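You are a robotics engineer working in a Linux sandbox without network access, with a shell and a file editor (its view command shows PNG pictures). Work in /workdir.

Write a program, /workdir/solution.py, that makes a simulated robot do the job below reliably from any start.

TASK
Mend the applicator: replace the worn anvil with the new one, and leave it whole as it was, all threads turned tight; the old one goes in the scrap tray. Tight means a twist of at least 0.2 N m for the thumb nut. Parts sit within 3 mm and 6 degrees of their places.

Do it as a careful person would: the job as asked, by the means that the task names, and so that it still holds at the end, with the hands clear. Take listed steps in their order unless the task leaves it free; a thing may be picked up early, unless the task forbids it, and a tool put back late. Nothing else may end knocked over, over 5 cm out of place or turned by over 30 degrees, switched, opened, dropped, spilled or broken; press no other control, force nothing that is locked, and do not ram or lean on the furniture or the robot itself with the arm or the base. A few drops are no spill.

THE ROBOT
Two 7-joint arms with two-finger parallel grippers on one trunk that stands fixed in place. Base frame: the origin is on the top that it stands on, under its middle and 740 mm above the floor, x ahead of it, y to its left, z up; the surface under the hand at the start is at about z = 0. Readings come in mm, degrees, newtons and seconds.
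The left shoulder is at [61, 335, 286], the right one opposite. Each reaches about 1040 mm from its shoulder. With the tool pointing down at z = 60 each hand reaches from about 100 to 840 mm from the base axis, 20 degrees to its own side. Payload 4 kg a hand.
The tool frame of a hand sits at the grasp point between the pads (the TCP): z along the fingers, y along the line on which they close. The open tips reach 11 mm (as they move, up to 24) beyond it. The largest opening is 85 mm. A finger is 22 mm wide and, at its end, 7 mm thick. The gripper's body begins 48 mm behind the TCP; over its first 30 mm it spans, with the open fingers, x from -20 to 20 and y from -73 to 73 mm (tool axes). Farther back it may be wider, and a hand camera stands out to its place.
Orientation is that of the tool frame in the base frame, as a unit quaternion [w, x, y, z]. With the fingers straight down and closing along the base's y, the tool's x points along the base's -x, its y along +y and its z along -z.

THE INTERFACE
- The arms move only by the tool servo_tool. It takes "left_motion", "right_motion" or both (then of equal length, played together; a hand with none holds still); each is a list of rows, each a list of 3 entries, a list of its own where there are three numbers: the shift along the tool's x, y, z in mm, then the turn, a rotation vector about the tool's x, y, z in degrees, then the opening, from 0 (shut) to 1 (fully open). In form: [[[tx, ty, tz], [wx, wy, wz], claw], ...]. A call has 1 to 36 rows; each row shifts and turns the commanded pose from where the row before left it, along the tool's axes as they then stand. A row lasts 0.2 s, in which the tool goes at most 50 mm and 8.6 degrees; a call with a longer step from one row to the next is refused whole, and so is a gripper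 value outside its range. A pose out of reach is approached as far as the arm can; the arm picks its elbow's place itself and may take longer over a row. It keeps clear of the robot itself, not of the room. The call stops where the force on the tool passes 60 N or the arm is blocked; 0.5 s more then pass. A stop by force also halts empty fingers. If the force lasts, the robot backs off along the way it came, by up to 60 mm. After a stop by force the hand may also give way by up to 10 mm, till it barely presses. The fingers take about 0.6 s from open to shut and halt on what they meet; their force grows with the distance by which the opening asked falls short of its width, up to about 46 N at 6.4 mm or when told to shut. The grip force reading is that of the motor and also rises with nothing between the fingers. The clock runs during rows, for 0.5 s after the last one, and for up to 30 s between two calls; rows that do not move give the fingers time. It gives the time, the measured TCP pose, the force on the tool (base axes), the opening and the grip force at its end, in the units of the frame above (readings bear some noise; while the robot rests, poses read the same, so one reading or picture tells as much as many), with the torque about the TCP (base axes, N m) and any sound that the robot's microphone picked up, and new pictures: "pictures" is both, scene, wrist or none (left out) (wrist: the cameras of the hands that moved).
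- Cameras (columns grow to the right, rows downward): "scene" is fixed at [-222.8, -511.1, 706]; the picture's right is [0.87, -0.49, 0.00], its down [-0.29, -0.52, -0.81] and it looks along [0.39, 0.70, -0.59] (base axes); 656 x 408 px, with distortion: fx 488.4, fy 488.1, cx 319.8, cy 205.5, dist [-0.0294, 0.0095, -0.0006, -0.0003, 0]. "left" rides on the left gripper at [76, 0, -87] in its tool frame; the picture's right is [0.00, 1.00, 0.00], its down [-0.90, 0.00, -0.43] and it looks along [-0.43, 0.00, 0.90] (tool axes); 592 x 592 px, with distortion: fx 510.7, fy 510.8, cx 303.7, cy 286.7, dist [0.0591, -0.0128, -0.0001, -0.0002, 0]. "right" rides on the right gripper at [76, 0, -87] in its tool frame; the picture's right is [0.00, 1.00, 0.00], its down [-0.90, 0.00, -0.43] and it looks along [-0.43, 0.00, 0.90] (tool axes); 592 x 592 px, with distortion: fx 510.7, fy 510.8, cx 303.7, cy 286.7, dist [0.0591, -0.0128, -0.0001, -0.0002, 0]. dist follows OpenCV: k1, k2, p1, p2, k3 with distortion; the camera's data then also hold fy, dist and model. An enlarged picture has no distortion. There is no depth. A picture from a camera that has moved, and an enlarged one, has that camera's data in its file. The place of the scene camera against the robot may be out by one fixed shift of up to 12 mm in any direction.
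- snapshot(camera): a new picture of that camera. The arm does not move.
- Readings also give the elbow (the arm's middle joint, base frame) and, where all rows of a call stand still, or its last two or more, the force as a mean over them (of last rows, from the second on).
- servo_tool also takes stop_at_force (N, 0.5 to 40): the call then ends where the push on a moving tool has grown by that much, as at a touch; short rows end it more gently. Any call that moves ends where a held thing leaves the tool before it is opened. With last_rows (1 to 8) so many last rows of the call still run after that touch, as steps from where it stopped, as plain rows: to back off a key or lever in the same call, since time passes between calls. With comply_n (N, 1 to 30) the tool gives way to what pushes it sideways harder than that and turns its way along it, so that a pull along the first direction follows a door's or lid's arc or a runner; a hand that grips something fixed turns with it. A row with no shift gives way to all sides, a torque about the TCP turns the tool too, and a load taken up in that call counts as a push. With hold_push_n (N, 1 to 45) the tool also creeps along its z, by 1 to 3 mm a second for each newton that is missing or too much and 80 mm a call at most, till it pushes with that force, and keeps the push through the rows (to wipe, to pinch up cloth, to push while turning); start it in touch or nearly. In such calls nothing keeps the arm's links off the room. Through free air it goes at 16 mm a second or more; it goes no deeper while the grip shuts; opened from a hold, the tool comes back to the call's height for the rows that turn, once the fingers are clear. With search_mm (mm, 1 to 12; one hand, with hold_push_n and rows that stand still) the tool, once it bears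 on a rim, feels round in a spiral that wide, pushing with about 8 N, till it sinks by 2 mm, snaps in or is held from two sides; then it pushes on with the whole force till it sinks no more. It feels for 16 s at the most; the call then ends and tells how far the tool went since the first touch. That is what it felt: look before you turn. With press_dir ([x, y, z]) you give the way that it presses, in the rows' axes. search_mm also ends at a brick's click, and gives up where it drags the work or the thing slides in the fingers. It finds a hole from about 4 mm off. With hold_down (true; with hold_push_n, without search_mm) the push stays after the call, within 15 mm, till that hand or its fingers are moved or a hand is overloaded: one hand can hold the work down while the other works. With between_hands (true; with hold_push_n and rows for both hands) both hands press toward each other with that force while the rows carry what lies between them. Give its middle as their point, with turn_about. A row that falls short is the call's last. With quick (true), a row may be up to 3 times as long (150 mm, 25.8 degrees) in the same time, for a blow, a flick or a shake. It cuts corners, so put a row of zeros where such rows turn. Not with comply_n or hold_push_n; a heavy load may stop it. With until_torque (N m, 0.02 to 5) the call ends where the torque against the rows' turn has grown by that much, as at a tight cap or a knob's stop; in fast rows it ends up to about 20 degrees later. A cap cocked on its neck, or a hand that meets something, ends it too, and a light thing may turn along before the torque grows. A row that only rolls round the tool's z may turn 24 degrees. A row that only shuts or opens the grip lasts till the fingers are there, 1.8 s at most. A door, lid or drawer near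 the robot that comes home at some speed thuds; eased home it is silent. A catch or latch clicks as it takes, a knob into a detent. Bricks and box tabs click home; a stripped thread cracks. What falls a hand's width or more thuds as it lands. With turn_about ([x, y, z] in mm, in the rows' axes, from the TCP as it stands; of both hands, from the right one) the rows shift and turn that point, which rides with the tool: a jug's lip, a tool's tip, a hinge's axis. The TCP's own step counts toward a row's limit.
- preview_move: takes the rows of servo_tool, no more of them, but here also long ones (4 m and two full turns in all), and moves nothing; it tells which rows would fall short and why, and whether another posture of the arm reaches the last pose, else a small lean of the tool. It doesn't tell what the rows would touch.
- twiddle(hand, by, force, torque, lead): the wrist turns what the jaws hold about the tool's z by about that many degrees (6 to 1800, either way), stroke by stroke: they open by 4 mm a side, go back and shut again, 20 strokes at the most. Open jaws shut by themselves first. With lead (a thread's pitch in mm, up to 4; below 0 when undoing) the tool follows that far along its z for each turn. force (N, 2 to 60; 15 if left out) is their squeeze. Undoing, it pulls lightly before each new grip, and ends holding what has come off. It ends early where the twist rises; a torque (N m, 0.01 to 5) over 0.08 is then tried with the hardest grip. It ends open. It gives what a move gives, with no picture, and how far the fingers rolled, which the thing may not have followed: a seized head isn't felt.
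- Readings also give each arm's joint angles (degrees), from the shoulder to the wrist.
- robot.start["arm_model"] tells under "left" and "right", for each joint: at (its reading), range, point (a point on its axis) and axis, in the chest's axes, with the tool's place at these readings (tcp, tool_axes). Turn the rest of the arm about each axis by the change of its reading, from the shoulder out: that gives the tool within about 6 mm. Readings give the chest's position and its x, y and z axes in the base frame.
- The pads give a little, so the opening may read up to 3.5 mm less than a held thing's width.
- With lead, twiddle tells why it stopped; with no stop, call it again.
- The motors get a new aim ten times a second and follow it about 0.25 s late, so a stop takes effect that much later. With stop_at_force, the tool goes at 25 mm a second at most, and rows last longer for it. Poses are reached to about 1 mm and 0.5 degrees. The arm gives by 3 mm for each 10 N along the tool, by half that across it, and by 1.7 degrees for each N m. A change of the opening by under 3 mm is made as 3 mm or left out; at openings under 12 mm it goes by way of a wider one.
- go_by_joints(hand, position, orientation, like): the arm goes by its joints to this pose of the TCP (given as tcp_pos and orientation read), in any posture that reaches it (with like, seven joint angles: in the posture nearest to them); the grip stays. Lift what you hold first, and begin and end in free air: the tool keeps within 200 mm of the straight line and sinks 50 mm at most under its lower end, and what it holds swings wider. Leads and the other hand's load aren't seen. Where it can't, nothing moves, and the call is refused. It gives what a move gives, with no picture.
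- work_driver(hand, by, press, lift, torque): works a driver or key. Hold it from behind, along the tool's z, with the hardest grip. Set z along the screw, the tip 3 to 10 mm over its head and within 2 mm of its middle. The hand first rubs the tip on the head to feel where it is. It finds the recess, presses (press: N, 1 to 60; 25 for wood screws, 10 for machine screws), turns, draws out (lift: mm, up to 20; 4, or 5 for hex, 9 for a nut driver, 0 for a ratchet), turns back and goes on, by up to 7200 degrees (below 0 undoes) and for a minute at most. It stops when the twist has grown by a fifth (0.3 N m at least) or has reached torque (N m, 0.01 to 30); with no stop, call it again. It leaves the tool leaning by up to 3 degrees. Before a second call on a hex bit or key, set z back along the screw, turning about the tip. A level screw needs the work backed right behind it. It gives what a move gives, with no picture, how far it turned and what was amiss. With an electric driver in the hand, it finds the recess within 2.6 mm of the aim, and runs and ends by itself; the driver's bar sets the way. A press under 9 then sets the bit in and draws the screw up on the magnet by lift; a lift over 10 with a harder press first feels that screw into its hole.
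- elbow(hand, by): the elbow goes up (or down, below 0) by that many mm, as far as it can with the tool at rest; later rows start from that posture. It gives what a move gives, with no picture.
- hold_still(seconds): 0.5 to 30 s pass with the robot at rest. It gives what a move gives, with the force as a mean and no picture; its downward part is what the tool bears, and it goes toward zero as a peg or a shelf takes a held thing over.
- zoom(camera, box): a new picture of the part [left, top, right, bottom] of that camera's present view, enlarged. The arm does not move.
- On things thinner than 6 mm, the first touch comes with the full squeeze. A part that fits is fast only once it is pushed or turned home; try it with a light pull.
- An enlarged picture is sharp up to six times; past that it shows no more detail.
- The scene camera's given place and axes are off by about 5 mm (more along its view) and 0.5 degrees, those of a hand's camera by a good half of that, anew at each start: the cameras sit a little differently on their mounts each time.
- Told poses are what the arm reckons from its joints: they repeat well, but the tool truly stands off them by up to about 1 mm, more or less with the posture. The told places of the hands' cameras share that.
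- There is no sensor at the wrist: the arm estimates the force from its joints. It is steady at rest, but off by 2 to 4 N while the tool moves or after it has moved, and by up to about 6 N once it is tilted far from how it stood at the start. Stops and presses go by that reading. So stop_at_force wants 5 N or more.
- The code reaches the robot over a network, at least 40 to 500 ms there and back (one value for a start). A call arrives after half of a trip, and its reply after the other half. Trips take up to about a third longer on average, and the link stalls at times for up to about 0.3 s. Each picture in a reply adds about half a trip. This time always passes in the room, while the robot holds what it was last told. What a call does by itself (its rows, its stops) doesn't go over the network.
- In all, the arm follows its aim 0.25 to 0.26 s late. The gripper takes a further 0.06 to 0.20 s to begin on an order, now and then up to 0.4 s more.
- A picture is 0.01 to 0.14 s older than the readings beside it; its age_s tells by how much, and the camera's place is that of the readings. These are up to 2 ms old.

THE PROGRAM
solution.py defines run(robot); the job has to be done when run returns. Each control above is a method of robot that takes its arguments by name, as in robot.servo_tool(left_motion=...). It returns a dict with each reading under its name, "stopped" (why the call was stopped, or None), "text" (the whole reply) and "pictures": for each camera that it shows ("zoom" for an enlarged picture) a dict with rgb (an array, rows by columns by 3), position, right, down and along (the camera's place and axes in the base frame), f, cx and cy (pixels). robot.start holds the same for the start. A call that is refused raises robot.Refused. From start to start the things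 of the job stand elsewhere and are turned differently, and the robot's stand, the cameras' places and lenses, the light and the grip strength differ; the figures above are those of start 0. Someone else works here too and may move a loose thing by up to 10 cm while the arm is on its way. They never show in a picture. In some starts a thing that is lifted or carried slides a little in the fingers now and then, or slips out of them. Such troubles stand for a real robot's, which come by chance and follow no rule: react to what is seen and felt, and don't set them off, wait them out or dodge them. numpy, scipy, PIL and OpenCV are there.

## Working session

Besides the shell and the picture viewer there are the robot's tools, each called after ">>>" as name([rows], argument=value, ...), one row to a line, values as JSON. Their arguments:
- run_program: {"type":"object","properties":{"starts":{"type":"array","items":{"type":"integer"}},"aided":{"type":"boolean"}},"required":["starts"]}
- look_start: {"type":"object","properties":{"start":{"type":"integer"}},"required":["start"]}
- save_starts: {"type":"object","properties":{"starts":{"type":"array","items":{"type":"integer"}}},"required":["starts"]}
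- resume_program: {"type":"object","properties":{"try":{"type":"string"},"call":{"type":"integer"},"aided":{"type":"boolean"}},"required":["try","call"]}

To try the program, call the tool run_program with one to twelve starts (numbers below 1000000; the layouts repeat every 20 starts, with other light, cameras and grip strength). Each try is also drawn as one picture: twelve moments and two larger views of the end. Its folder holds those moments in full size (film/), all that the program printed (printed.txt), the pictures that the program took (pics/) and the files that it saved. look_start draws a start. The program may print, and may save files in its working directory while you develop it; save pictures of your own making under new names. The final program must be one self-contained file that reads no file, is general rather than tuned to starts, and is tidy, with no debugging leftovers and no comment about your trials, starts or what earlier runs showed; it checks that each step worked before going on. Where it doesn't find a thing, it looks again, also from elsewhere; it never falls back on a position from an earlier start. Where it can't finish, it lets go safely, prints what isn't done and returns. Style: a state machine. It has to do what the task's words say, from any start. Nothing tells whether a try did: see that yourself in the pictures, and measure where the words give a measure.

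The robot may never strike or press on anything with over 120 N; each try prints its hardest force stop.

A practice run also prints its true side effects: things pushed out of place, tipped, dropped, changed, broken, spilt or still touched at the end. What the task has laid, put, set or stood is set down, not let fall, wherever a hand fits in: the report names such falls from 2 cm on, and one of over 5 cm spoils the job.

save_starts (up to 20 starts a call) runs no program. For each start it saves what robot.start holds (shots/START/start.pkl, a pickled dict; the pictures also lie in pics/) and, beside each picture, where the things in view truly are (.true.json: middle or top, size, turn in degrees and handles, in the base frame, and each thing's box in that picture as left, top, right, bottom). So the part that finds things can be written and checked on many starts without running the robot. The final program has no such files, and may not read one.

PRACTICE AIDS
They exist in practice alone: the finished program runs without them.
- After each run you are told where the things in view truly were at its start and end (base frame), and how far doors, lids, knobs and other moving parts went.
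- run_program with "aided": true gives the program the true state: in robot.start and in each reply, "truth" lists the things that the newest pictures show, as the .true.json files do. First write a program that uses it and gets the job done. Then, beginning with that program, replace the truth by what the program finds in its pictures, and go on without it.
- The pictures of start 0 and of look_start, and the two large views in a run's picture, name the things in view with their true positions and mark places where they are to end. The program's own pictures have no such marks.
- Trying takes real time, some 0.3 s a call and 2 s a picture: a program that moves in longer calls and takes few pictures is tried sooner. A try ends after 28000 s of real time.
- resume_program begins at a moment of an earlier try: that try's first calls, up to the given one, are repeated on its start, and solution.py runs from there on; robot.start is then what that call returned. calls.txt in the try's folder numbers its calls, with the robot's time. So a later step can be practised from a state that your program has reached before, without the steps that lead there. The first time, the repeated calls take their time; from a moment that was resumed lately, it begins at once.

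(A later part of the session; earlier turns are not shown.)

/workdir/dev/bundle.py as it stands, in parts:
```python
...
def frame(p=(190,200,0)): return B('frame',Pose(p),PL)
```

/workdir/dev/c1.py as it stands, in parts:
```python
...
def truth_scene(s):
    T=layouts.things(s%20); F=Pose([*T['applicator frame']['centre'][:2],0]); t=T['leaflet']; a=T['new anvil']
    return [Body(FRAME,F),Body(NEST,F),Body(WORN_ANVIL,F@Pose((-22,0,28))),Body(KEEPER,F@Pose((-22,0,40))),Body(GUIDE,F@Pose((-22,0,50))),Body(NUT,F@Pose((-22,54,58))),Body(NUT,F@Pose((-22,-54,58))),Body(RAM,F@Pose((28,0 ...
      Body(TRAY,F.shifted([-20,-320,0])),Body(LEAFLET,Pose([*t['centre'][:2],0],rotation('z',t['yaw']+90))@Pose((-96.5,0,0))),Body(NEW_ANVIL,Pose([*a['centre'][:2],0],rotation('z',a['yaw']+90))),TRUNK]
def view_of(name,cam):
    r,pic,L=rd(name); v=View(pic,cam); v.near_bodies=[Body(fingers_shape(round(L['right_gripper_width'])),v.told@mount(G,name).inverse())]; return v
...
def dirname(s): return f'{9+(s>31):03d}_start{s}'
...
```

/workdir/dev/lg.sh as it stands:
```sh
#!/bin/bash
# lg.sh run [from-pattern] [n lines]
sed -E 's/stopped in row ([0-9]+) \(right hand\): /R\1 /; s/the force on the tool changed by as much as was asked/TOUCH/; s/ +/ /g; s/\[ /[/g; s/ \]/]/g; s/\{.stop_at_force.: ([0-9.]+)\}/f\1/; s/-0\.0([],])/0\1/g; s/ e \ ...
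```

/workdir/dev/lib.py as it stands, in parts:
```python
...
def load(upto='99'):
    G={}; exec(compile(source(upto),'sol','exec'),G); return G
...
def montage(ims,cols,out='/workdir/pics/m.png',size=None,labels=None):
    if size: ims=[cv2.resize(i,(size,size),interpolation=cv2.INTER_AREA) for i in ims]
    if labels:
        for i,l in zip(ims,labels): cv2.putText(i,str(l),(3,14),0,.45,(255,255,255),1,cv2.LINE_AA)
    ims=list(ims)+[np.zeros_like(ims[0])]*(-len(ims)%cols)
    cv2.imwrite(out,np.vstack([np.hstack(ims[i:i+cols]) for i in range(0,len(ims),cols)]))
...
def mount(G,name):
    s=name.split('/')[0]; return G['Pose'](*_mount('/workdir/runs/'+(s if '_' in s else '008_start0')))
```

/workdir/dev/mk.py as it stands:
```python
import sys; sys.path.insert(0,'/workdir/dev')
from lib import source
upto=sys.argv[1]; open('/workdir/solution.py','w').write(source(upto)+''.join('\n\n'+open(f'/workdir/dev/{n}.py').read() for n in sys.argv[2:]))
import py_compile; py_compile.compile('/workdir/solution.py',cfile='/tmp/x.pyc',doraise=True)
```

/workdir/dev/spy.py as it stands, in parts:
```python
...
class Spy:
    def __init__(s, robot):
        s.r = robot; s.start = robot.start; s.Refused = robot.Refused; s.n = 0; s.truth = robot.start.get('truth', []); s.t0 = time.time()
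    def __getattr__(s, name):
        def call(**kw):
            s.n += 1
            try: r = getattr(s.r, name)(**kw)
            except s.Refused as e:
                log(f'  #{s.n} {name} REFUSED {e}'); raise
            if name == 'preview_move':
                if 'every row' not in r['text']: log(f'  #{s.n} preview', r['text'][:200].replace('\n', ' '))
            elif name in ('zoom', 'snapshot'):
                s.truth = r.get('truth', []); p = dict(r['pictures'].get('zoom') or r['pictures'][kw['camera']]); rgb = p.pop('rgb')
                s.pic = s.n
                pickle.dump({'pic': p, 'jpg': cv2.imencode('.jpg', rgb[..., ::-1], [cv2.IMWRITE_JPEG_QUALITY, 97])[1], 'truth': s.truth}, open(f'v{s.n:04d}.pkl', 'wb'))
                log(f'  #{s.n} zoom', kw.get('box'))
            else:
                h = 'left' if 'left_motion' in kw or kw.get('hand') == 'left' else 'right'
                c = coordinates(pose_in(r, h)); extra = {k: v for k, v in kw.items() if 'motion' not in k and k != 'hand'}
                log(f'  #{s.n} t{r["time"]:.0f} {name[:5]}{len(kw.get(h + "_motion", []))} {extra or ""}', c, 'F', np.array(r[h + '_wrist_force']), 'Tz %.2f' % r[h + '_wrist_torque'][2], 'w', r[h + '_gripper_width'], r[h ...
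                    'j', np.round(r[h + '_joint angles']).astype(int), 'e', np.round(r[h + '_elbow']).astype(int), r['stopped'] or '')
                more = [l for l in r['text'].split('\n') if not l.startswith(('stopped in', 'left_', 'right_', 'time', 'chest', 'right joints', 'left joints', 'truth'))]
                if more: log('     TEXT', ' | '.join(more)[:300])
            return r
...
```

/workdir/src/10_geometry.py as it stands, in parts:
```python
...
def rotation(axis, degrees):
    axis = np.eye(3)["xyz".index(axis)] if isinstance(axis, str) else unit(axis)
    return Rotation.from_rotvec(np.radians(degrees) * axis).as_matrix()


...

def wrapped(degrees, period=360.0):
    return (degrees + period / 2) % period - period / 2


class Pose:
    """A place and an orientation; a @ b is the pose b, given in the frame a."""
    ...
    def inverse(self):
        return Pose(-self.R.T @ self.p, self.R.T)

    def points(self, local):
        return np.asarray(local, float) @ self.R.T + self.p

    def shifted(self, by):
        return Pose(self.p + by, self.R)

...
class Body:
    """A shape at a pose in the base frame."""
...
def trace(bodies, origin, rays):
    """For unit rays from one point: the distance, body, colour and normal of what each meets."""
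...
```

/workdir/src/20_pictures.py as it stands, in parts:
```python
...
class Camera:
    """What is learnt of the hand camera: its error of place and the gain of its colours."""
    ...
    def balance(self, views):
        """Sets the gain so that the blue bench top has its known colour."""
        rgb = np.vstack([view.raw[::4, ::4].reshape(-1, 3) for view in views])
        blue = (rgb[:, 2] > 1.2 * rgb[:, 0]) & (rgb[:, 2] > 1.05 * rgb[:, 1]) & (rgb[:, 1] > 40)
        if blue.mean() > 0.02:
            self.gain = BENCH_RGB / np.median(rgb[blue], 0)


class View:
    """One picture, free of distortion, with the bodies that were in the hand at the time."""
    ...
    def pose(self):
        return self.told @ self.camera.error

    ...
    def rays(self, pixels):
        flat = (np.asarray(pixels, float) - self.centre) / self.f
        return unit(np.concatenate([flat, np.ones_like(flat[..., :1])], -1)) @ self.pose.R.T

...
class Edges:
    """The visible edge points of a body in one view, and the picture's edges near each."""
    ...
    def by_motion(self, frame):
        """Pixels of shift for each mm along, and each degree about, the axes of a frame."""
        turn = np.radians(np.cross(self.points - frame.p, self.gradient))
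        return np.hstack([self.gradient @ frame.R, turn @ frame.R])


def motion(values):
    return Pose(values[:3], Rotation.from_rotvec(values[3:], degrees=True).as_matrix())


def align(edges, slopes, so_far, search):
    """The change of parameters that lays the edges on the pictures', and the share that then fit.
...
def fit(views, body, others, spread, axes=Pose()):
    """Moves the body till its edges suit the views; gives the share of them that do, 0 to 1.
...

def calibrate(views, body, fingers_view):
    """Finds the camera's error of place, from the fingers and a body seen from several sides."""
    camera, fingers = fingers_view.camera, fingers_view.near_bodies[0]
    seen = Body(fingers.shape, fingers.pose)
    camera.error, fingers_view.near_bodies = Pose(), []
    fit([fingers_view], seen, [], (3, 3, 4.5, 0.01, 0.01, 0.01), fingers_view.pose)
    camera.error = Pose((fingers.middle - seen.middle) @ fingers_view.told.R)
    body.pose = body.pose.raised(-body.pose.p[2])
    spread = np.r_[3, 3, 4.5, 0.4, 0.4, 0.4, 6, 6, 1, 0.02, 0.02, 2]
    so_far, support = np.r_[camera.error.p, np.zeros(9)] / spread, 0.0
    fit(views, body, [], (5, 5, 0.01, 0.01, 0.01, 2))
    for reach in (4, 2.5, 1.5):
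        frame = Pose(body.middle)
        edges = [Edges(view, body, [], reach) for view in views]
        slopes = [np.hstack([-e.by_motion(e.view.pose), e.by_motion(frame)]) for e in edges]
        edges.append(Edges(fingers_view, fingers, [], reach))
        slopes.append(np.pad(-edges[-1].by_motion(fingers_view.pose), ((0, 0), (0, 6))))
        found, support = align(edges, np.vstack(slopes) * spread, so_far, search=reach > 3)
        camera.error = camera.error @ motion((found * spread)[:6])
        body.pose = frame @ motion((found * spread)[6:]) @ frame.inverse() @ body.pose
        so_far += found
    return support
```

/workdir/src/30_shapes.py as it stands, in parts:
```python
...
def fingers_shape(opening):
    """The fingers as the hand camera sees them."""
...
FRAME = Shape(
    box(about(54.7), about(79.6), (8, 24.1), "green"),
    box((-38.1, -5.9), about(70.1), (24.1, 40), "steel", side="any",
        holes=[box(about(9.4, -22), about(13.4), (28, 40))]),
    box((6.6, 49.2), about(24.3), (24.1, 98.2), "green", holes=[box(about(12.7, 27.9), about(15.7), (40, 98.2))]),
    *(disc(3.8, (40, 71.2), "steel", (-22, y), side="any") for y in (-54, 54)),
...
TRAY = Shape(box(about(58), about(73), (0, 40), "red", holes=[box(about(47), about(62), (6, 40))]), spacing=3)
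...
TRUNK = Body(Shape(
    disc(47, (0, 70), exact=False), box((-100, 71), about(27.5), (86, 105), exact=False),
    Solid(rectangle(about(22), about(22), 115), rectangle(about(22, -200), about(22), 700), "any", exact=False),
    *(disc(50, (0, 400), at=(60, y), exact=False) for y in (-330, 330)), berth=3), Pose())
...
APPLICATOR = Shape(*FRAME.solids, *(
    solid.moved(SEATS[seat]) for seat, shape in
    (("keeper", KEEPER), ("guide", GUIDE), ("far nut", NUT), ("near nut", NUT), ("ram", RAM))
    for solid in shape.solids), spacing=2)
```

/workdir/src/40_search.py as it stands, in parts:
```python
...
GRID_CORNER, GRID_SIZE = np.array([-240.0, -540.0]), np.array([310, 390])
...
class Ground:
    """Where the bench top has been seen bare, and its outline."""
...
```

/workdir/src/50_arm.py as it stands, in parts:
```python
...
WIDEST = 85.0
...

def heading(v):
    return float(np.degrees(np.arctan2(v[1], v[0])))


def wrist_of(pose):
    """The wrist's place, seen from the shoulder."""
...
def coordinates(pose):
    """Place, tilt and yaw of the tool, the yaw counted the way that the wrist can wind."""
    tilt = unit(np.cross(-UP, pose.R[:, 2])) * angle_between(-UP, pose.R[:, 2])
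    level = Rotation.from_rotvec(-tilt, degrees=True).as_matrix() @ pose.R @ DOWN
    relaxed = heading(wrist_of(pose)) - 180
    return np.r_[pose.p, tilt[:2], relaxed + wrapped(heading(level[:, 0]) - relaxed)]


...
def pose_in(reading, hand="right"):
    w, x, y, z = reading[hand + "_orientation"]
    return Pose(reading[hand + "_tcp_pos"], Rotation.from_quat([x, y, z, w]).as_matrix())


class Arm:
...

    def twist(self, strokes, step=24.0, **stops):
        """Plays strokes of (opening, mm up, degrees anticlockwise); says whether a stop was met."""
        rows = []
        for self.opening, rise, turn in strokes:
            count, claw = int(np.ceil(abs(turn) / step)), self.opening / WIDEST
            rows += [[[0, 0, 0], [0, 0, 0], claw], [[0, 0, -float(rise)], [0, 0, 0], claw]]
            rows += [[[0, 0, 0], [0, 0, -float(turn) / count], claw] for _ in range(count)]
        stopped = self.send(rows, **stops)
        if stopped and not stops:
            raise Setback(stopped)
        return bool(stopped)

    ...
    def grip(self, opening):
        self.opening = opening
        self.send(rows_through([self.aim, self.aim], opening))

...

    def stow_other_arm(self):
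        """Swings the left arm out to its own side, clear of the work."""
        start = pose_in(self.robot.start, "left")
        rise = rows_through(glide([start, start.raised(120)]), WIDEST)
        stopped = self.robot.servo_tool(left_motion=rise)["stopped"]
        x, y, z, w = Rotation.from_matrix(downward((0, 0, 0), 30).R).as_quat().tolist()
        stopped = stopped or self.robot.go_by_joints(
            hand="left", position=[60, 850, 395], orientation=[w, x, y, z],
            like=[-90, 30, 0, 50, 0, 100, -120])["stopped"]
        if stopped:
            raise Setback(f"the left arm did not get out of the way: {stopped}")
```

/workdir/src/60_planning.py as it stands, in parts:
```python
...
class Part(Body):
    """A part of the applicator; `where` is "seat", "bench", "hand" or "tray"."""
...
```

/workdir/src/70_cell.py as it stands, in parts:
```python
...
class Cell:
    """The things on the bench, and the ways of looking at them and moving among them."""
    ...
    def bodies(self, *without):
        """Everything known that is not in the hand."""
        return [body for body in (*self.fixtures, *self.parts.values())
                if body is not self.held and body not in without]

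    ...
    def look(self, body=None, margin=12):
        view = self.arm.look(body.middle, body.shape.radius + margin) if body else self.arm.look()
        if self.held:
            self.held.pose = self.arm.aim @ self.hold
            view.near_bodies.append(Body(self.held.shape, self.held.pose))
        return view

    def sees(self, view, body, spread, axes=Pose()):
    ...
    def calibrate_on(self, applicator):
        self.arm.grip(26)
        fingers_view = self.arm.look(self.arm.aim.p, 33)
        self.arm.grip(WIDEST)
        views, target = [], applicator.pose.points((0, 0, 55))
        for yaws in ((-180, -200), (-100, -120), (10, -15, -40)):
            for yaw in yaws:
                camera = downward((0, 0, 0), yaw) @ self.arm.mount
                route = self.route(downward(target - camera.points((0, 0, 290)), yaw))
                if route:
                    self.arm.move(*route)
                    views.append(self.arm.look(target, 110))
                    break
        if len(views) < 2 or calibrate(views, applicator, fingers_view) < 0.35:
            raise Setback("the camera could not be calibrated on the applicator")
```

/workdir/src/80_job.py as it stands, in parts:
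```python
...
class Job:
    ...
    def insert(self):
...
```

```bash
cd /workdir && sed -n '/#62 /,/#88 /p' runs/013_start1/log.txt | sed -E 's/ +/ /g' | cut -c1-175 | awk 'NR<12 || NR>22'; dev/lg.sh 013_start7 '#11' 45 | grep -v zoom | grep -v servo
```

```text
 #62 t84 servo6 {'stop_at_force': 12} [ 167.8 146.2 90.1 -0.1 0.1 -149.9] F [ 0. -2.5 1. ] Tz 0.21 w 33.1 0.0 j [ 60 42 -28 94 24 50 -67] e [205 -92 601] 
== unscrew near nut -> bench (call 62, real 141)
 TRUE [168.0, 146.0, 68.0] 0.0 0 mine [167. 146.2 68.2]
 #65 t86 servo5 [ 167.7 147.3 90.9 0.1 -0. -221.9] F [ 0.9 -1.2 0.4] Tz -0.05 w 33.1 0.0 j [ 92 39 23 96 -19 49 -103] e [ 59 -61 610] 
 #66 t90 servo10 [167.9 146. 91.1 0.2 -0.2 -29.7] F [-0.1 -3.3 2.9] Tz -0.09 w 25.7 15.9 j [ 42 58 -66 94 57 68 28] e [ 329 -100 514] 
 #67 t94 servo10 [ 167.7 147.1 91.3 0.2 -0.2 -221.8] F [ 0.3 -1.6 2.2] Tz 0.08 w 32.9 0.1 j [108 47 52 97 -43 58 -83] e [-29 -32 570] 
 #68 t97 servo10 [168.7 145.5 91.5 -0. -0.1 -29.5] F [-2.2 -6.4 0.4] Tz -0.05 w 25.9 17.5 j [ 40 66 -78 94 66 78 22] e [361 -95 463] 
 #69 t101 servo10 [ 167.5 146.4 92.1 0.1 -0. -221.7] F [ 1.3 -0.1 1.1] Tz 0.08 w 33.1 0.0 j [108 47 52 97 -43 58 -83] e [-30 -33 570] 
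 #70 t105 servo10 [168.1 146.1 92.6 0.1 -0. -29.4] F [-2. -7.2 -0.2] Tz -0.12 w 25.7 18.1 j [ 40 66 -78 94 66 78 22] e [361 -95 464] 
 #71 t109 servo10 [ 167.1 146.8 91.8 0.1 -0. -221.8] F [-0.4 -0.8 1.7] Tz 0.04 w 32.9 0.0 j [108 47 52 97 -43 58 -83] e [-30 -32 569] 
 #72 t112 servo10 [168.4 145.8 93.4 0.1 -0. -29.4] F [-1.3 -7.3 1.5] Tz -0.02 w 25.9 17.5 j [ 40 66 -78 94 66 78 22] e [360 -96 465] 
 #84 t158 servo10 [168.5 146. 97.7 0.3 -0.2 -29.7] F [-0.3 -6.9 -0.2] Tz -0.05 w 25.9 17.9 j [ 39 65 -78 94 66 78 22] e [360 -97 467] 
 #85 t162 servo10 [ 167.1 146.8 97.9 0.1 0.1 -222.1] F [ 1. -0.8 2. ] Tz 0.07 w 33.1 0.0 j [108 46 52 96 -42 59 -84] e [-29 -36 573] 
 #86 t166 servo10 [168.5 145.7 98.1 0.2 -0.2 -29.5] F [-0.9 -8.2 1.8] Tz -0.02 w 25.7 18.3 j [ 40 65 -78 94 66 78 22] e [359 -97 468] 
 #87 t170 servo10 [ 167.4 146.6 98.2 0. 0.1 -221.8] F [-0.1 -1. -0.5] Tz 0.04 w 32.9 0.0 j [108 46 53 96 -42 59 -83] e [-30 -35 572] 
 #88 t173 servo10 [169. 146.3 98.7 0.1 -0. -29.5] F [-0.2 -5.4 1. ] Tz 0.03 w 25.9 18.4 j [ 40 65 -78 93 66 78 23] e [360 -97 467] 
 fit APPLICATOR sup 0.52 moved [-1.04, 0.78, -7.38] [0.06, 0.01, 0.08] -> [91.2 153.6 -7.4] yaw 0.08 tilt [0. -0.1]
 #19 preview right hand would fall short: row 4 (row 4: the arm would meet the other arm; short by 4.0 mm and 0.0 degrees; no clear posture reaches the last pose from here; it does with the 
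 #20 preview right hand would fall short: row 6 (row 6: the arm would meet the other arm; short by 4.0 mm and 0.0 degrees; no clear posture reaches the last pose from here; it does with the 
 #21 preview right hand would fall short: row 6 (row 6: the arm would meet the other arm; short by 4.0 mm and 0.0 degrees; no clear posture reaches the last pose from here; it does with the 
 fit ? sup 0.64 moved [-0.21, 1.31, -0.59] [0.0, 0, 0] -> [199.4 170.4 340.6] yaw 5.06 tilt [-0. 0.2]
 fit APPLICATOR sup 0.14 moved [0.09, -0.34, 0] [0, 0.0, -1.19] -> [91.3 153.2 -0.] yaw -1.10 tilt [0. -0.1]
 fit TRAY sup 0.43 moved [-1.69, 6.48, 0.74] [-0.11, -0.01, -0.04] -> [68.3 -162.3 0.7] yaw -0.04 tilt [-0. 0.1]
 agree 0.81
 fit NEW_ANVIL sup 0.13 moved [-1.75, -1.78, 0.04] [0, 0.0, 0.81] -> [22.8 -162.1 0.] yaw 90.81 tilt [0. 0.]
 agree 0.17
 fit NEW_ANVIL sup 0.11 moved [-4.36, 2.28, 0.0] [0, 0, 2.25] -> [24.7 -162.8 0.] yaw 12.25 tilt [-0. 0.]
 agree 0.26
 fit NEW_ANVIL sup 0.14 moved [0.08, -0.09, 0.01] [0.0, 0, 0.62] -> [399.8 -158. 0.] yaw 90.62 tilt [-0. -0.]
 agree 0.00
 fit NEW_ANVIL sup 0.14 moved [-1.31, -1.68, 0.03] [0, 0.0, 2.12] -> [22.9 -162.3 0.] yaw 92.12 tilt [0. 0.]
 agree 0.51
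 fit NEW_ANVIL sup 0.14 moved [-1.31, -1.68, 0.03] [0, 0.0, 2.12] -> [22.9 -162.3 0.] yaw 92.12 tilt [0. 0.]
 agree 0.51
 fit NEW_ANVIL sup 0.36 moved [0.8, 1.02, -0.25] [-0.04, 0, -1.07] -> [116.2 -30.3 -0.2] yaw 158.93 tilt [-0. 0.]
 agree 0.68
== choose None -> None (call 46, real 94)
```

```bash
cd /workdir && python - <<'EOF'
p='dev/spy.py'; s=open(p).read()
s=s.replace("'truth': s.truth}, open","'truth': s.truth, 'width': s.width}, open").replace("s.t0 = time.time()","s.t0 = time.time(); s.width = robot.start['right_gripper_width']")
s=s.replace("                c = coordinates(pose_in(r, h));","                s.width = r['right_gripper_width']; c = coordinates(pose_in(r, h));")
open(p,'w').write(s)
EOF
cat > dev/rp.py <<'EOF'
# replay helpers
import sys,os; sys.path.insert(0,'/workdir/dev')
from lib import *
G=load(); globals().update({k:v for k,v in G.items() if not k.startswith('__')})
def PP(t): return None if t is None else Pose(*t)
def state(run,call):
    f=[f for f in sorted(glob.glob(f'/workdir/runs/{run}/s[0-9]*.pkl'),key=lambda f:(f.split('/')[-1][:5],os.path.getmtime(f))) if int(f.split('/')[-1][1:5])<call][-1]; d=pickle.load(open(f,'rb'))
    class A: pass
    a=A(); a.camera=Camera(); a.camera.error=PP(d['error']); a.camera.gain=d['gain']; a.mount=PP(d['mount']); a.aim=PP(d['aim']); a.opening=d['opening']; a.reaches=lambda p:True
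    c=Cell(a); c.fixtures=[TRUNK]+[Body(G[n],PP(p)) for n,p in d['fixtures']]
    for b in c.fixtures:
        if b.shape is FRAME: c.frame=b
        if b.shape is TRAY: c.tray=b
    for n,(p,w,g) in d['parts'].items(): c.parts[n]=Part(n,PP(p),w); c.parts[n].grasp=PP(g)
    c.held=d['held'] and c.parts[d['held']]; c.hold=PP(d['hold']); c.d=d
    if d['bare'] is not None:
        g=c.ground=Ground([]); n=GRID_SIZE.prod(); g.bare=np.unpackbits(d['bare'])[:n].reshape(GRID_SIZE)>0; g.bench=np.unpackbits(d['bench'])[:n].reshape(GRID_SIZE)
    return c
def pic(run,call,c,width=None):
    d=pickle.load(open(f'/workdir/runs/{run}/v{call:04d}.pkl','rb')); v=View({**d['pic'],'rgb':cv2.imdecode(d['jpg'],1)[...,::-1]},c.arm.camera); v.truth=d['truth']
    c.arm.aim=v.told@c.arm.mount.inverse(); v.near_bodies=[Body(fingers_shape(round(width or d.get('width',85))),c.arm.aim)]
    if c.held: c.held.pose=c.arm.aim@c.hold; v.near_bodies.append(Body(c.held.shape,c.held.pose))
    return v
def calls(run): return [int(f[-8:-4]) for f in sorted(glob.glob(f'/workdir/runs/{run}/v*.pkl'))]
def raw(v,gamma=.75): return (255*(np.clip(v.raw[::-1,::-1,::-1],0,255)/255)**gamma).astype(np.uint8).copy()
def wire(v,bodies,near=True):
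    im=raw(v)[::-1,::-1].copy(); g=np.stack(np.meshgrid(*map(np.arange,v.size)),-1).reshape(-1,2)
    dist,which,col,nrm=trace(list(bodies)+(v.near_bodies if near else []),v.pose.p,v.rays(g)); k=(which*50+np.round(nrm@[3,5,7]/3)).reshape(v.size[::-1])
    e=(k!=np.roll(k,1,0))|(k!=np.roll(k,1,1)); im[e]=(0,255,255); return im[::-1,::-1].copy()
def pstr(P): return f'{P.p} yaw {heading(P.R[:, 0]):.2f} tilt {np.degrees(P.R[:2, 2])}'
if __name__=='__main__':
    run=sys.argv[1]; ims=[]; L=[]
    for a in sys.argv[2:]:
        if '_' in a: run=a; continue
        n=int(a.rstrip('r')); c=state(run,n+ (1 if a.endswith('n') else 0)); v=pic(run,n,c); ims.append(raw(v) if a.endswith('r') else wire(v,c.bodies()[1:])); L.append(f'{run} {a}')
    os.system('rm -f /workdir/pics/m.png'); montage(ims,min(len(ims),4),size=400 if len(ims)>3 else 500,labels=L)
EOF
export OMP_NUM_THREADS=1; cd dev; python - <<'EOF'
from rp import *
run='013_start7'; print(calls(run)); c=state(run,47); print(pstr(c.arm.camera.error),pstr(c.frame.pose))
n=calls(run); ims=[wire(pic(run,n[3],c,26.4),[])]+[wire(pic(run,k,c),c.bodies()[1:]) for k in n[4:7]]
os.system('rm -f /workdir/pics/m.png'); montage(ims,4,size=400)
EOF
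grep -E '#(1[4-9]|2[0-9]) ' ../runs/013_start7/log.txt | cut -c1-90
```

```text
[6, 9, 12, 14, 18, 24, 27, 30, 33, 34, 37, 38, 39, 40, 43, 44, 51]
[-0.46 -0.33 -0.5 ] yaw -0.01 tilt [0.34 0.21] [ 89.64 151.24  -7.04] yaw 0.07 tilt [ 0.01 -0.05]
  #14 zoom [149, 281, 454, 586]
  #15 t24 servo1  [ 200.6  169.4  339.5    0.2    0.  -175. ] F [ 0.4  0.5 -0.5] Tz -0.09 
  #17 t26 servo7  [ 140.1  152.2  223.6   -0.5   -0.1 -180. ] F [ 0.3  0.5 -0.2] Tz 0.05 w
  #18 zoom [109, 92, 497, 480]
  #19 preview right hand would fall short: row 4 (row 4: the arm would meet the other arm;
  #20 preview right hand would fall short: row 6 (row 6: the arm would meet the other arm;
  #21 preview right hand would fall short: row 6 (row 6: the arm would meet the other arm;
  #23 t30 servo12  [ 115.9  194.3  223.2    0.3    0.2 -120.1] F [ 0.4  0.7 -0.5] Tz 0.13 
  #24 zoom [109, 92, 497, 480]
  #26 t37 servo29  [ 43.  144.8 223.2   0.   -0.1  10. ] F [ 0.6  0.5 -0.7] Tz -0.04 w 85.
  #27 zoom [109, 92, 497, 480]
  #29 t41 servo10  [229.8 228.9 340.4   0.1  -0.3  -0.1] F [-0.1  0.9 -1. ] Tz 0.02 w 85.1
```

View /workdir/pics/m.png

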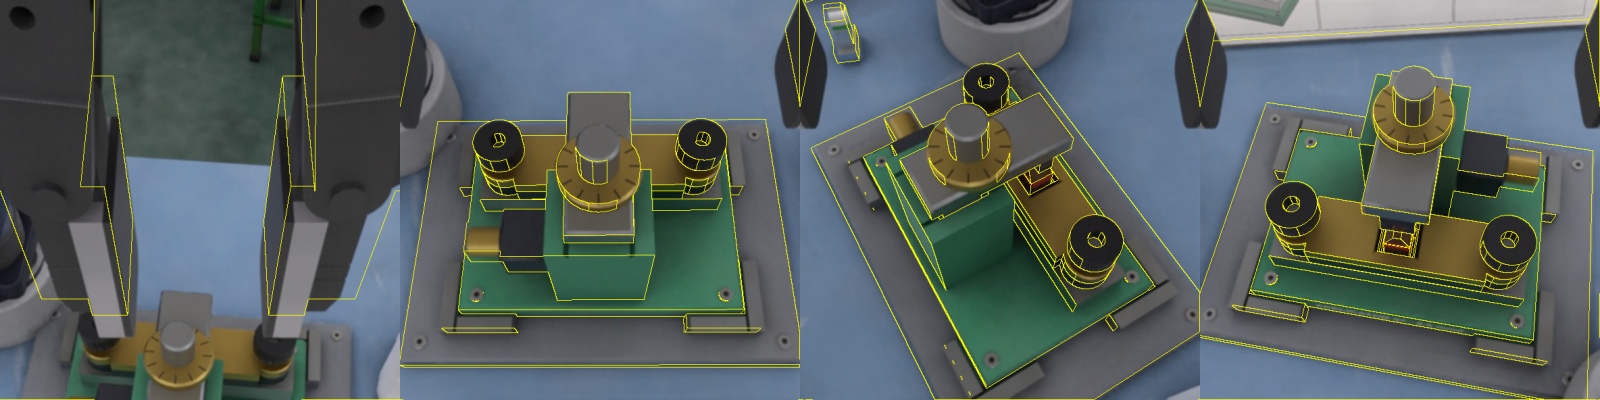

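```bash
cd /workdir && python - <<'EOF'
p='src/20_pictures.py'; s=open(p).read()
old=s[s.index('def calibrate('):]
new='''def calibrate(views, body, finger_views):
    """Finds the camera's error of place, from the fingers and from a body on the bench that is
    seen from several sides. Gives the lesser of the two shares of edges that then fit."""
    camera, seen = views[0].camera, [Body(body.shape, body.pose) for _ in views]
    camera.error = Pose()
    for view, trial in zip(views, seen):
        fit([view], trial, [], (4, 4, 4, 0.2, 0.2, 2))
    # From each side, the body seems to stand off its true place by the camera's error.
    slopes = np.vstack([np.c_[np.eye(3, 2), -view.told.R] for view in views])
    x, y, *shift = np.linalg.lstsq(slopes, np.concatenate([b.pose.p for b in seen]), rcond=None)[0]
    camera.error = Pose(shift)
    body.pose = Pose((x, y, 0), rotation("z", heading(sum(b.pose.R[:, 0] for b in seen))))
    spread, so_far = np.array([2, 2, 2, 0.4, 0.4, 0.4, 3, 3, 1, 0.02, 0.02, 1]), np.zeros(12)
    for reach in (4, 2.5, 1.5):
        frame = Pose(body.middle)
        edges = [Edges(view, body, [], reach) for view in views]
        slopes = [np.hstack([-e.by_motion(e.view.pose), e.by_motion(frame)]) for e in edges]
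        for view in finger_views:
            edges.append(Edges(view, view.near_bodies[0], [], reach))
            slopes.append(np.pad(-edges[-1].by_motion(view.pose), ((0, 0), (0, 6))))
        found, support = align(edges, np.vstack(slopes) * spread, so_far, search=reach > 3)
        camera.error = camera.error @ motion((found * spread)[:6])
        body.pose = frame @ motion((found * spread)[6:]) @ frame.inverse() @ body.pose
        so_far += found
    return support
'''
new=new.replace("Gives the lesser of the two shares of edges that then fit.","Gives the share of edges that then fit.")
s=s.replace(old,new); open(p,'w').write(s)
p='src/50_arm.py'; s=open(p).read()
h='''def heading(v):
    return float(np.degrees(np.arctan2(v[1], v[0])))


'''
s=s.replace(h,'').replace("def twist(self, strokes, step=24.0","def twist(self, strokes, step=13.0"); open(p,'w').write(s)
p='src/10_geometry.py'; s=open(p).read()
s=s.replace('def wrapped(',h+'def wrapped('); open(p,'w').write(s)
p='src/70_cell.py'; s=open(p).read()
s=s.replace('''        view = self.arm.look(body.middle, body.shape.radius + margin) if body else self.arm.look()
        if self.held:
''','''        if self.held:
            self.held.pose = self.arm.aim @ self.hold
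        view = self.arm.look(body.middle, body.shape.radius + margin) if body else self.arm.look()
        if self.held:
''')
s=s.replace('''        self.arm.grip(26)
        fingers_view = self.arm.look(self.arm.aim.p, 33)
        self.arm.grip(WIDEST)
        views, target = [], applicator.pose.points((0, 0, 55))
''','''        views, finger_views, target = [], [self.arm.look_at_fingers()], applicator.pose.points((0, 0, 55))
''').replace('''        if len(views) < 2 or calibrate(views, applicator, fingers_view) < 0.35:
''','''        finger_views.append(self.arm.look_at_fingers())
        if len(views) < 2 or calibrate(views, applicator, finger_views) < 0.35 or abs(applicator.pose.p[2]) > 3:
''')
open(p,'w').write(s)
p='src/50_arm.py'; s=open(p).read()
s=s.replace('''    def stow_other_arm''','''    def look_at_fingers(self):
        self.grip(26)
        view = self.look(self.aim.p, 33)
        self.grip(WIDEST)
        return view

    def stow_other_arm''')
open(p,'w').write(s)
EOF
cat > dev/c4.py <<'EOF'
from c1 import *
for s in map(int,sys.argv[1:]):
    cam=Camera(); T=truth_scene(s); V=[view_of(f'{dirname(s)}/{n}',cam) for n in('sC','sA','sB')]; cam.balance(V)
    F=Body(APPLICATOR,T[0].pose.shifted(np.random.default_rng(s).normal(size=3)*3)); C=[view_of(f'{dirname(s)}/{n}',cam) for n in('c0','c1','c2') if glob.glob(f'/workdir/runs/{dirname(s)}/{n}.pkl')]
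    sc=calibrate(C,F,[view_of(f'{dirname(s)}/f26',cam)]); print(s,'%.2f'%sc,F.pose.p-T[0].pose.p,cam.error.p)
EOF
export OMP_NUM_THREADS=1; cd dev; (python c4.py 20 21 22 23 24 25 26 27 28 29 & python c4.py 30 31 32 33 35 36 37 38 39; wait) | sort -n; python - <<'EOF'
from rp import *
run='013_start7'; c=state(run,47); n=calls(run); F=Body(APPLICATOR,c.frame.pose); fv=pic(run,n[3],c,26.4)
print(calibrate([pic(run,k,c) for k in n[4:7]],F,[fv]),pstr(F.pose),pstr(c.arm.camera.error))
EOF
```

```text
20 0.63 [-0.51  0.33  0.04] [-0.55 -0.36  1.47]
21 0.62 [ 0.49 -0.65 -0.21] [-2.23  3.14  1.57]
22 0.60 [ 0.07 -1.49 -0.15] [ 0.74  2.05 -3.93]
23 0.60 [ 0.4  -0.94  0.52] [3.36 2.77 5.54]
24 0.59 [ 0.14 -0.13 -0.23] [-1.46  2.75  0.18]
25 0.62 [ 0.78 -0.67 -0.54] [-0.24  0.81 -6.49]
26 0.60 [-0.97  1.18 -0.31] [-0.19  3.27 -0.52]
27 0.64 [ 0.78  0.12 -0.32] [ 2.31 -0.89 -0.86]
28 0.60 [-0.5   0.36  0.07] [ 1.44  0.08 -0.72]
29 0.62 [ 0.27  0.91 -0.55] [-1.37 -0.07 -4.19]
30 0.62 [ 0.47  0.04 -0.18] [-0.27 -0.41  1.26]
31 0.60 [ 0.11 -0.89  0.53] [-3.07 -0.05 -4.59]
32 0.62 [-0.16  1.46 -0.17] [ 1.45  0.92 -3.34]
33 0.61 [-0.4  -1.36  0.47] [-0.49  2.25 -1.1 ]
35 0.63 [ 0.75 -0.62  0.45] [-2.62 -0.99 -2.61]
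36 0.59 [ 1.12  0.47 -0.4 ] [-0.67  1.68  1.32]
37 0.61 [-0.92  1.86 -0.19] [-0.45 -1.23  0.27]
38 0.63 [-0.6   1.56  1.19] [3.27 1.09 0.55]
39 0.60 [ 0.9  -1.04  0.25] [-4.49  1.65 -4.23]
0.5413224403849434 [ 89.64 151.23   0.93] yaw -0.01 tilt [ 0.   -0.02] [-0.33  3.06 -7.74] yaw 0.06 tilt [0.32 0.22]
```

```bash
cd /workdir && python dev/mk.py 99 spy dbg
```

```text
(no output)
```

>>> run_program(starts=[1,7,5,17], aided=true)

```text
start 1: the program ran to its end; ended at 350 s after 178 calls; force stops 0; side effects: ap nut0 is still touched; picture: runs/014_start1/film.png
truly, at the start (base frame, mm): new anvil middle [193.0, 40.0, 22.0], turned -22.0 degrees; anvil keeper middle [168.0, 200.0, 45.0], turned -90.0 degrees; terminal guide middle [168.0, 200.0, 54.0], turned -90.0 degrees; applicator ram middle [197.0, 200.0, 92.0], turned -90.0 degrees; thumb nut middle [168.0, 254.0, 68.0], turned -90.0 degrees; thumb nut middle [168.0, 146.0, 68.0], turned -90.0 degrees; worn anvil middle [168.0, 200.0, 50.0], turned -90.0 degrees; scrap tray top [170.0, -120.0, 6.0], turned -90.0 degrees; leaflet middle [449.0, 239.0, 133.0], turned -103.0 degrees; applicator frame middle [190.0, 200.0, 53.0], turned -90.0 degrees; scrap tray middle [170.0, -120.0, 20.0], turned -90.0 degrees
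truly, at the end (base frame, mm): new anvil middle [193.0, 40.0, 22.0], turned -22.0 degrees; anvil keeper middle [168.0, 200.0, 45.0], turned -90.0 degrees; terminal guide middle [168.0, 200.0, 54.0], turned -90.0 degrees; applicator ram middle [25.0, 205.0, 32.0], turned -90.0 degrees; thumb nut middle [168.0, 254.0, 84.0], turned 119.0 degrees; thumb nut middle [314.0, 240.0, 11.0], turned -31.0 degrees; worn anvil middle [168.0, 200.0, 50.0], turned -90.0 degrees; scrap tray top [170.0, -120.0, 6.0], turned -90.0 degrees; applicator frame middle [190.0, 200.0, 53.0], turned -90.0 degrees; leaflet middle [449.0, 239.0, 133.0], turned -103.0 degrees; scrap tray middle [170.0, -120.0, 20.0], turned -90.0 degrees
carry: the hand cannot bring the far nut to the bench

start 7: the program ran to its end; ended at 402 s after 203 calls; force stops 0; side effects: none; picture: runs/014_start7/film.png
truly, at the start (base frame, mm): new anvil middle [114.0, -35.0, 22.0], turned -109.0 degrees; anvil keeper middle [68.0, 150.0, 45.0], turned -90.0 degrees; terminal guide middle [68.0, 150.0, 54.0], turned -90.0 degrees; applicator ram middle [97.0, 150.0, 92.0], turned -90.0 degrees; thumb nut middle [68.0, 204.0, 68.0], turned -90.0 degrees; thumb nut middle [68.0, 96.0, 68.0], turned -90.0 degrees; worn anvil middle [68.0, 150.0, 50.0], turned -90.0 degrees; scrap tray top [70.0, -170.0, 6.0], turned -90.0 degrees; leaflet middle [332.0, 264.0, 133.0], turned -76.0 degrees; applicator frame middle [90.0, 150.0, 53.0], turned -90.0 degrees
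truly, at the end (base frame, mm): new anvil middle [114.0, -35.0, 22.0], turned -109.0 degrees; anvil keeper middle [68.0, 150.0, 45.0], turned -90.0 degrees; terminal guide middle [68.0, 150.0, 54.0], turned -90.0 degrees; thumb nut middle [-36.0, 179.0, 11.0], turned 32.0 degrees; thumb nut middle [-35.0, 119.0, 11.0], turned -27.0 degrees; worn anvil middle [68.0, 150.0, 50.0], turned -90.0 degrees; scrap tray top [70.0, -170.0, 6.0], turned -90.0 degrees; applicator frame middle [90.0, 150.0, 53.0], turned -90.0 degrees; leaflet middle [332.0, 264.0, 133.0], turned -76.0 degrees; scrap tray middle [70.0, -170.0, 20.0], turned -90.0 degrees
plan: no grasp of the guide has room

start 5: the program ran to its end; ended at 234 s after 108 calls; force stops 0; side effects: none; picture: runs/014_start5/film.png
truly, at the start (base frame, mm): new anvil middle [12.0, 255.0, 22.0], turned -69.0 degrees; anvil keeper middle [168.0, 200.0, 45.0], turned -90.0 degrees; terminal guide middle [168.0, 200.0, 54.0], turned -90.0 degrees; applicator ram middle [197.0, 200.0, 92.0], turned -90.0 degrees; thumb nut middle [168.0, 254.0, 68.0], turned -90.0 degrees; thumb nut middle [168.0, 146.0, 68.0], turned -90.0 degrees; worn anvil middle [168.0, 200.0, 50.0], turned -90.0 degrees; scrap tray top [170.0, -120.0, 6.0], turned -90.0 degrees; leaflet middle [436.0, 186.0, 133.0], turned -101.0 degrees; applicator frame middle [190.0, 200.0, 53.0], turned -90.0 degrees; scrap tray middle [170.0, -120.0, 20.0], turned -90.0 degrees
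truly, at the end (base frame, mm): new anvil middle [12.0, 255.0, 22.0], turned -69.0 degrees; anvil keeper middle [168.0, 200.0, 45.0], turned -90.0 degrees; terminal guide middle [168.0, 200.0, 54.0], turned -90.0 degrees; applicator ram middle [35.0, 145.0, 32.0], turned -90.0 degrees; thumb nut middle [71.0, 206.0, 11.0], turned -78.0 degrees; worn anvil middle [168.0, 200.0, 50.0], turned -90.0 degrees; scrap tray top [170.0, -120.0, 6.0], turned -90.0 degrees; applicator frame middle [190.0, 200.0, 53.0], turned -90.0 degrees; scrap tray middle [170.0, -120.0, 20.0], turned -90.0 degrees; leaflet middle [436.0, 186.0, 133.0], turned -101.0 degrees
plan: no grasp of the far nut has room

start 17: the program ran to its end; ended at 455 s after 236 calls; force stops 0; side effects: none; picture: runs/014_start17/film.png
truly, at the start (base frame, mm): new anvil middle [98.0, 9.0, 22.0], turned 136.0 degrees; anvil keeper middle [118.0, 150.0, 45.0], turned -90.0 degrees; terminal guide middle [118.0, 150.0, 54.0], turned -90.0 degrees; applicator ram middle [147.0, 150.0, 92.0], turned -90.0 degrees; thumb nut middle [118.0, 204.0, 68.0], turned -90.0 degrees; thumb nut middle [118.0, 96.0, 68.0], turned -90.0 degrees; worn anvil middle [118.0, 150.0, 50.0], turned -90.0 degrees; scrap tray top [120.0, -170.0, 6.0], turned -90.0 degrees; leaflet middle [336.0, 191.0, 133.0], turned -85.0 degrees; applicator frame middle [140.0, 150.0, 53.0], turned -90.0 degrees; scrap tray middle [120.0, -170.0, 20.0], turned -90.0 degrees
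truly, at the end (base frame, mm): new anvil middle [98.0, 9.0, 22.0], turned 136.0 degrees; anvil keeper middle [336.0, -178.0, 5.0], turned -105.0 degrees; terminal guide middle [239.0, -94.0, 4.0], turned -45.0 degrees; applicator ram middle [-12.0, 181.0, 32.0], turned -91.0 degrees; thumb nut middle [168.0, 2.0, 11.0], turned 23.0 degrees; thumb nut middle [13.0, 109.0, 11.0], turned -73.0 degrees; worn anvil middle [119.0, -143.0, 28.0], turned 165.0 degrees; scrap tray top [120.0, -170.0, 6.0], turned -90.0 degrees; applicator frame middle [140.0, 150.0, 53.0], turned -90.0 degrees; scrap tray middle [120.0, -170.0, 20.0], turned -90.0 degrees; leaflet middle [336.0, 191.0, 133.0], turned -85.0 degrees
approach: the new anvil is not where it was
```

```bash
cd /workdir && ls && wc -l src/*.py dev/*.py && ls runs
```

```text
dev
pics
runs
shots
solution.py
src
start0
     7 src/00_head.py
   189 src/10_geometry.py
   246 src/20_pictures.py
    91 src/30_shapes.py
   129 src/40_search.py
   169 src/50_arm.py
   111 src/60_planning.py
   207 src/70_cell.py
   212 src/80_job.py
    14 dev/b1.py
    14 dev/b2.py
    13 dev/b3.py
    22 dev/b4.py
    16 dev/b5.py
    81 dev/base.py
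    92 dev/bundle.py
    19 dev/c1.py
    22 dev/c2.py
    19 dev/c3.py
     5 dev/c4.py
    38 dev/dbg.py
    45 dev/dims.py
    20 dev/e1.py
    19 dev/e2.py
    32 dev/layouts.py
    41 dev/lib.py
     4 dev/mk.py
    17 dev/mont.py
    38 dev/p1.py
    11 dev/p2.py
    36 dev/rp.py
    31 dev/spy.py
    13 dev/tri.py
  2023 total
002_start0
003_start0
004_start0
005_start0
006_start0
006_start7
007_start0
008_start0
009_start20
009_start21
009_start22
009_start23
009_start24
009_start25
009_start26
009_start27
009_start28
009_start29
009_start30
009_start31
010_start32
010_start33
010_start34
010_start35
010_start36
010_start37
010_start38
010_start39
011_start0
012_start0
012_start10
012_start11
012_start14
012_start17
012_start5
012_start6
013_start1
013_start7
014_start1
014_start17
014_start5
014_start7
```

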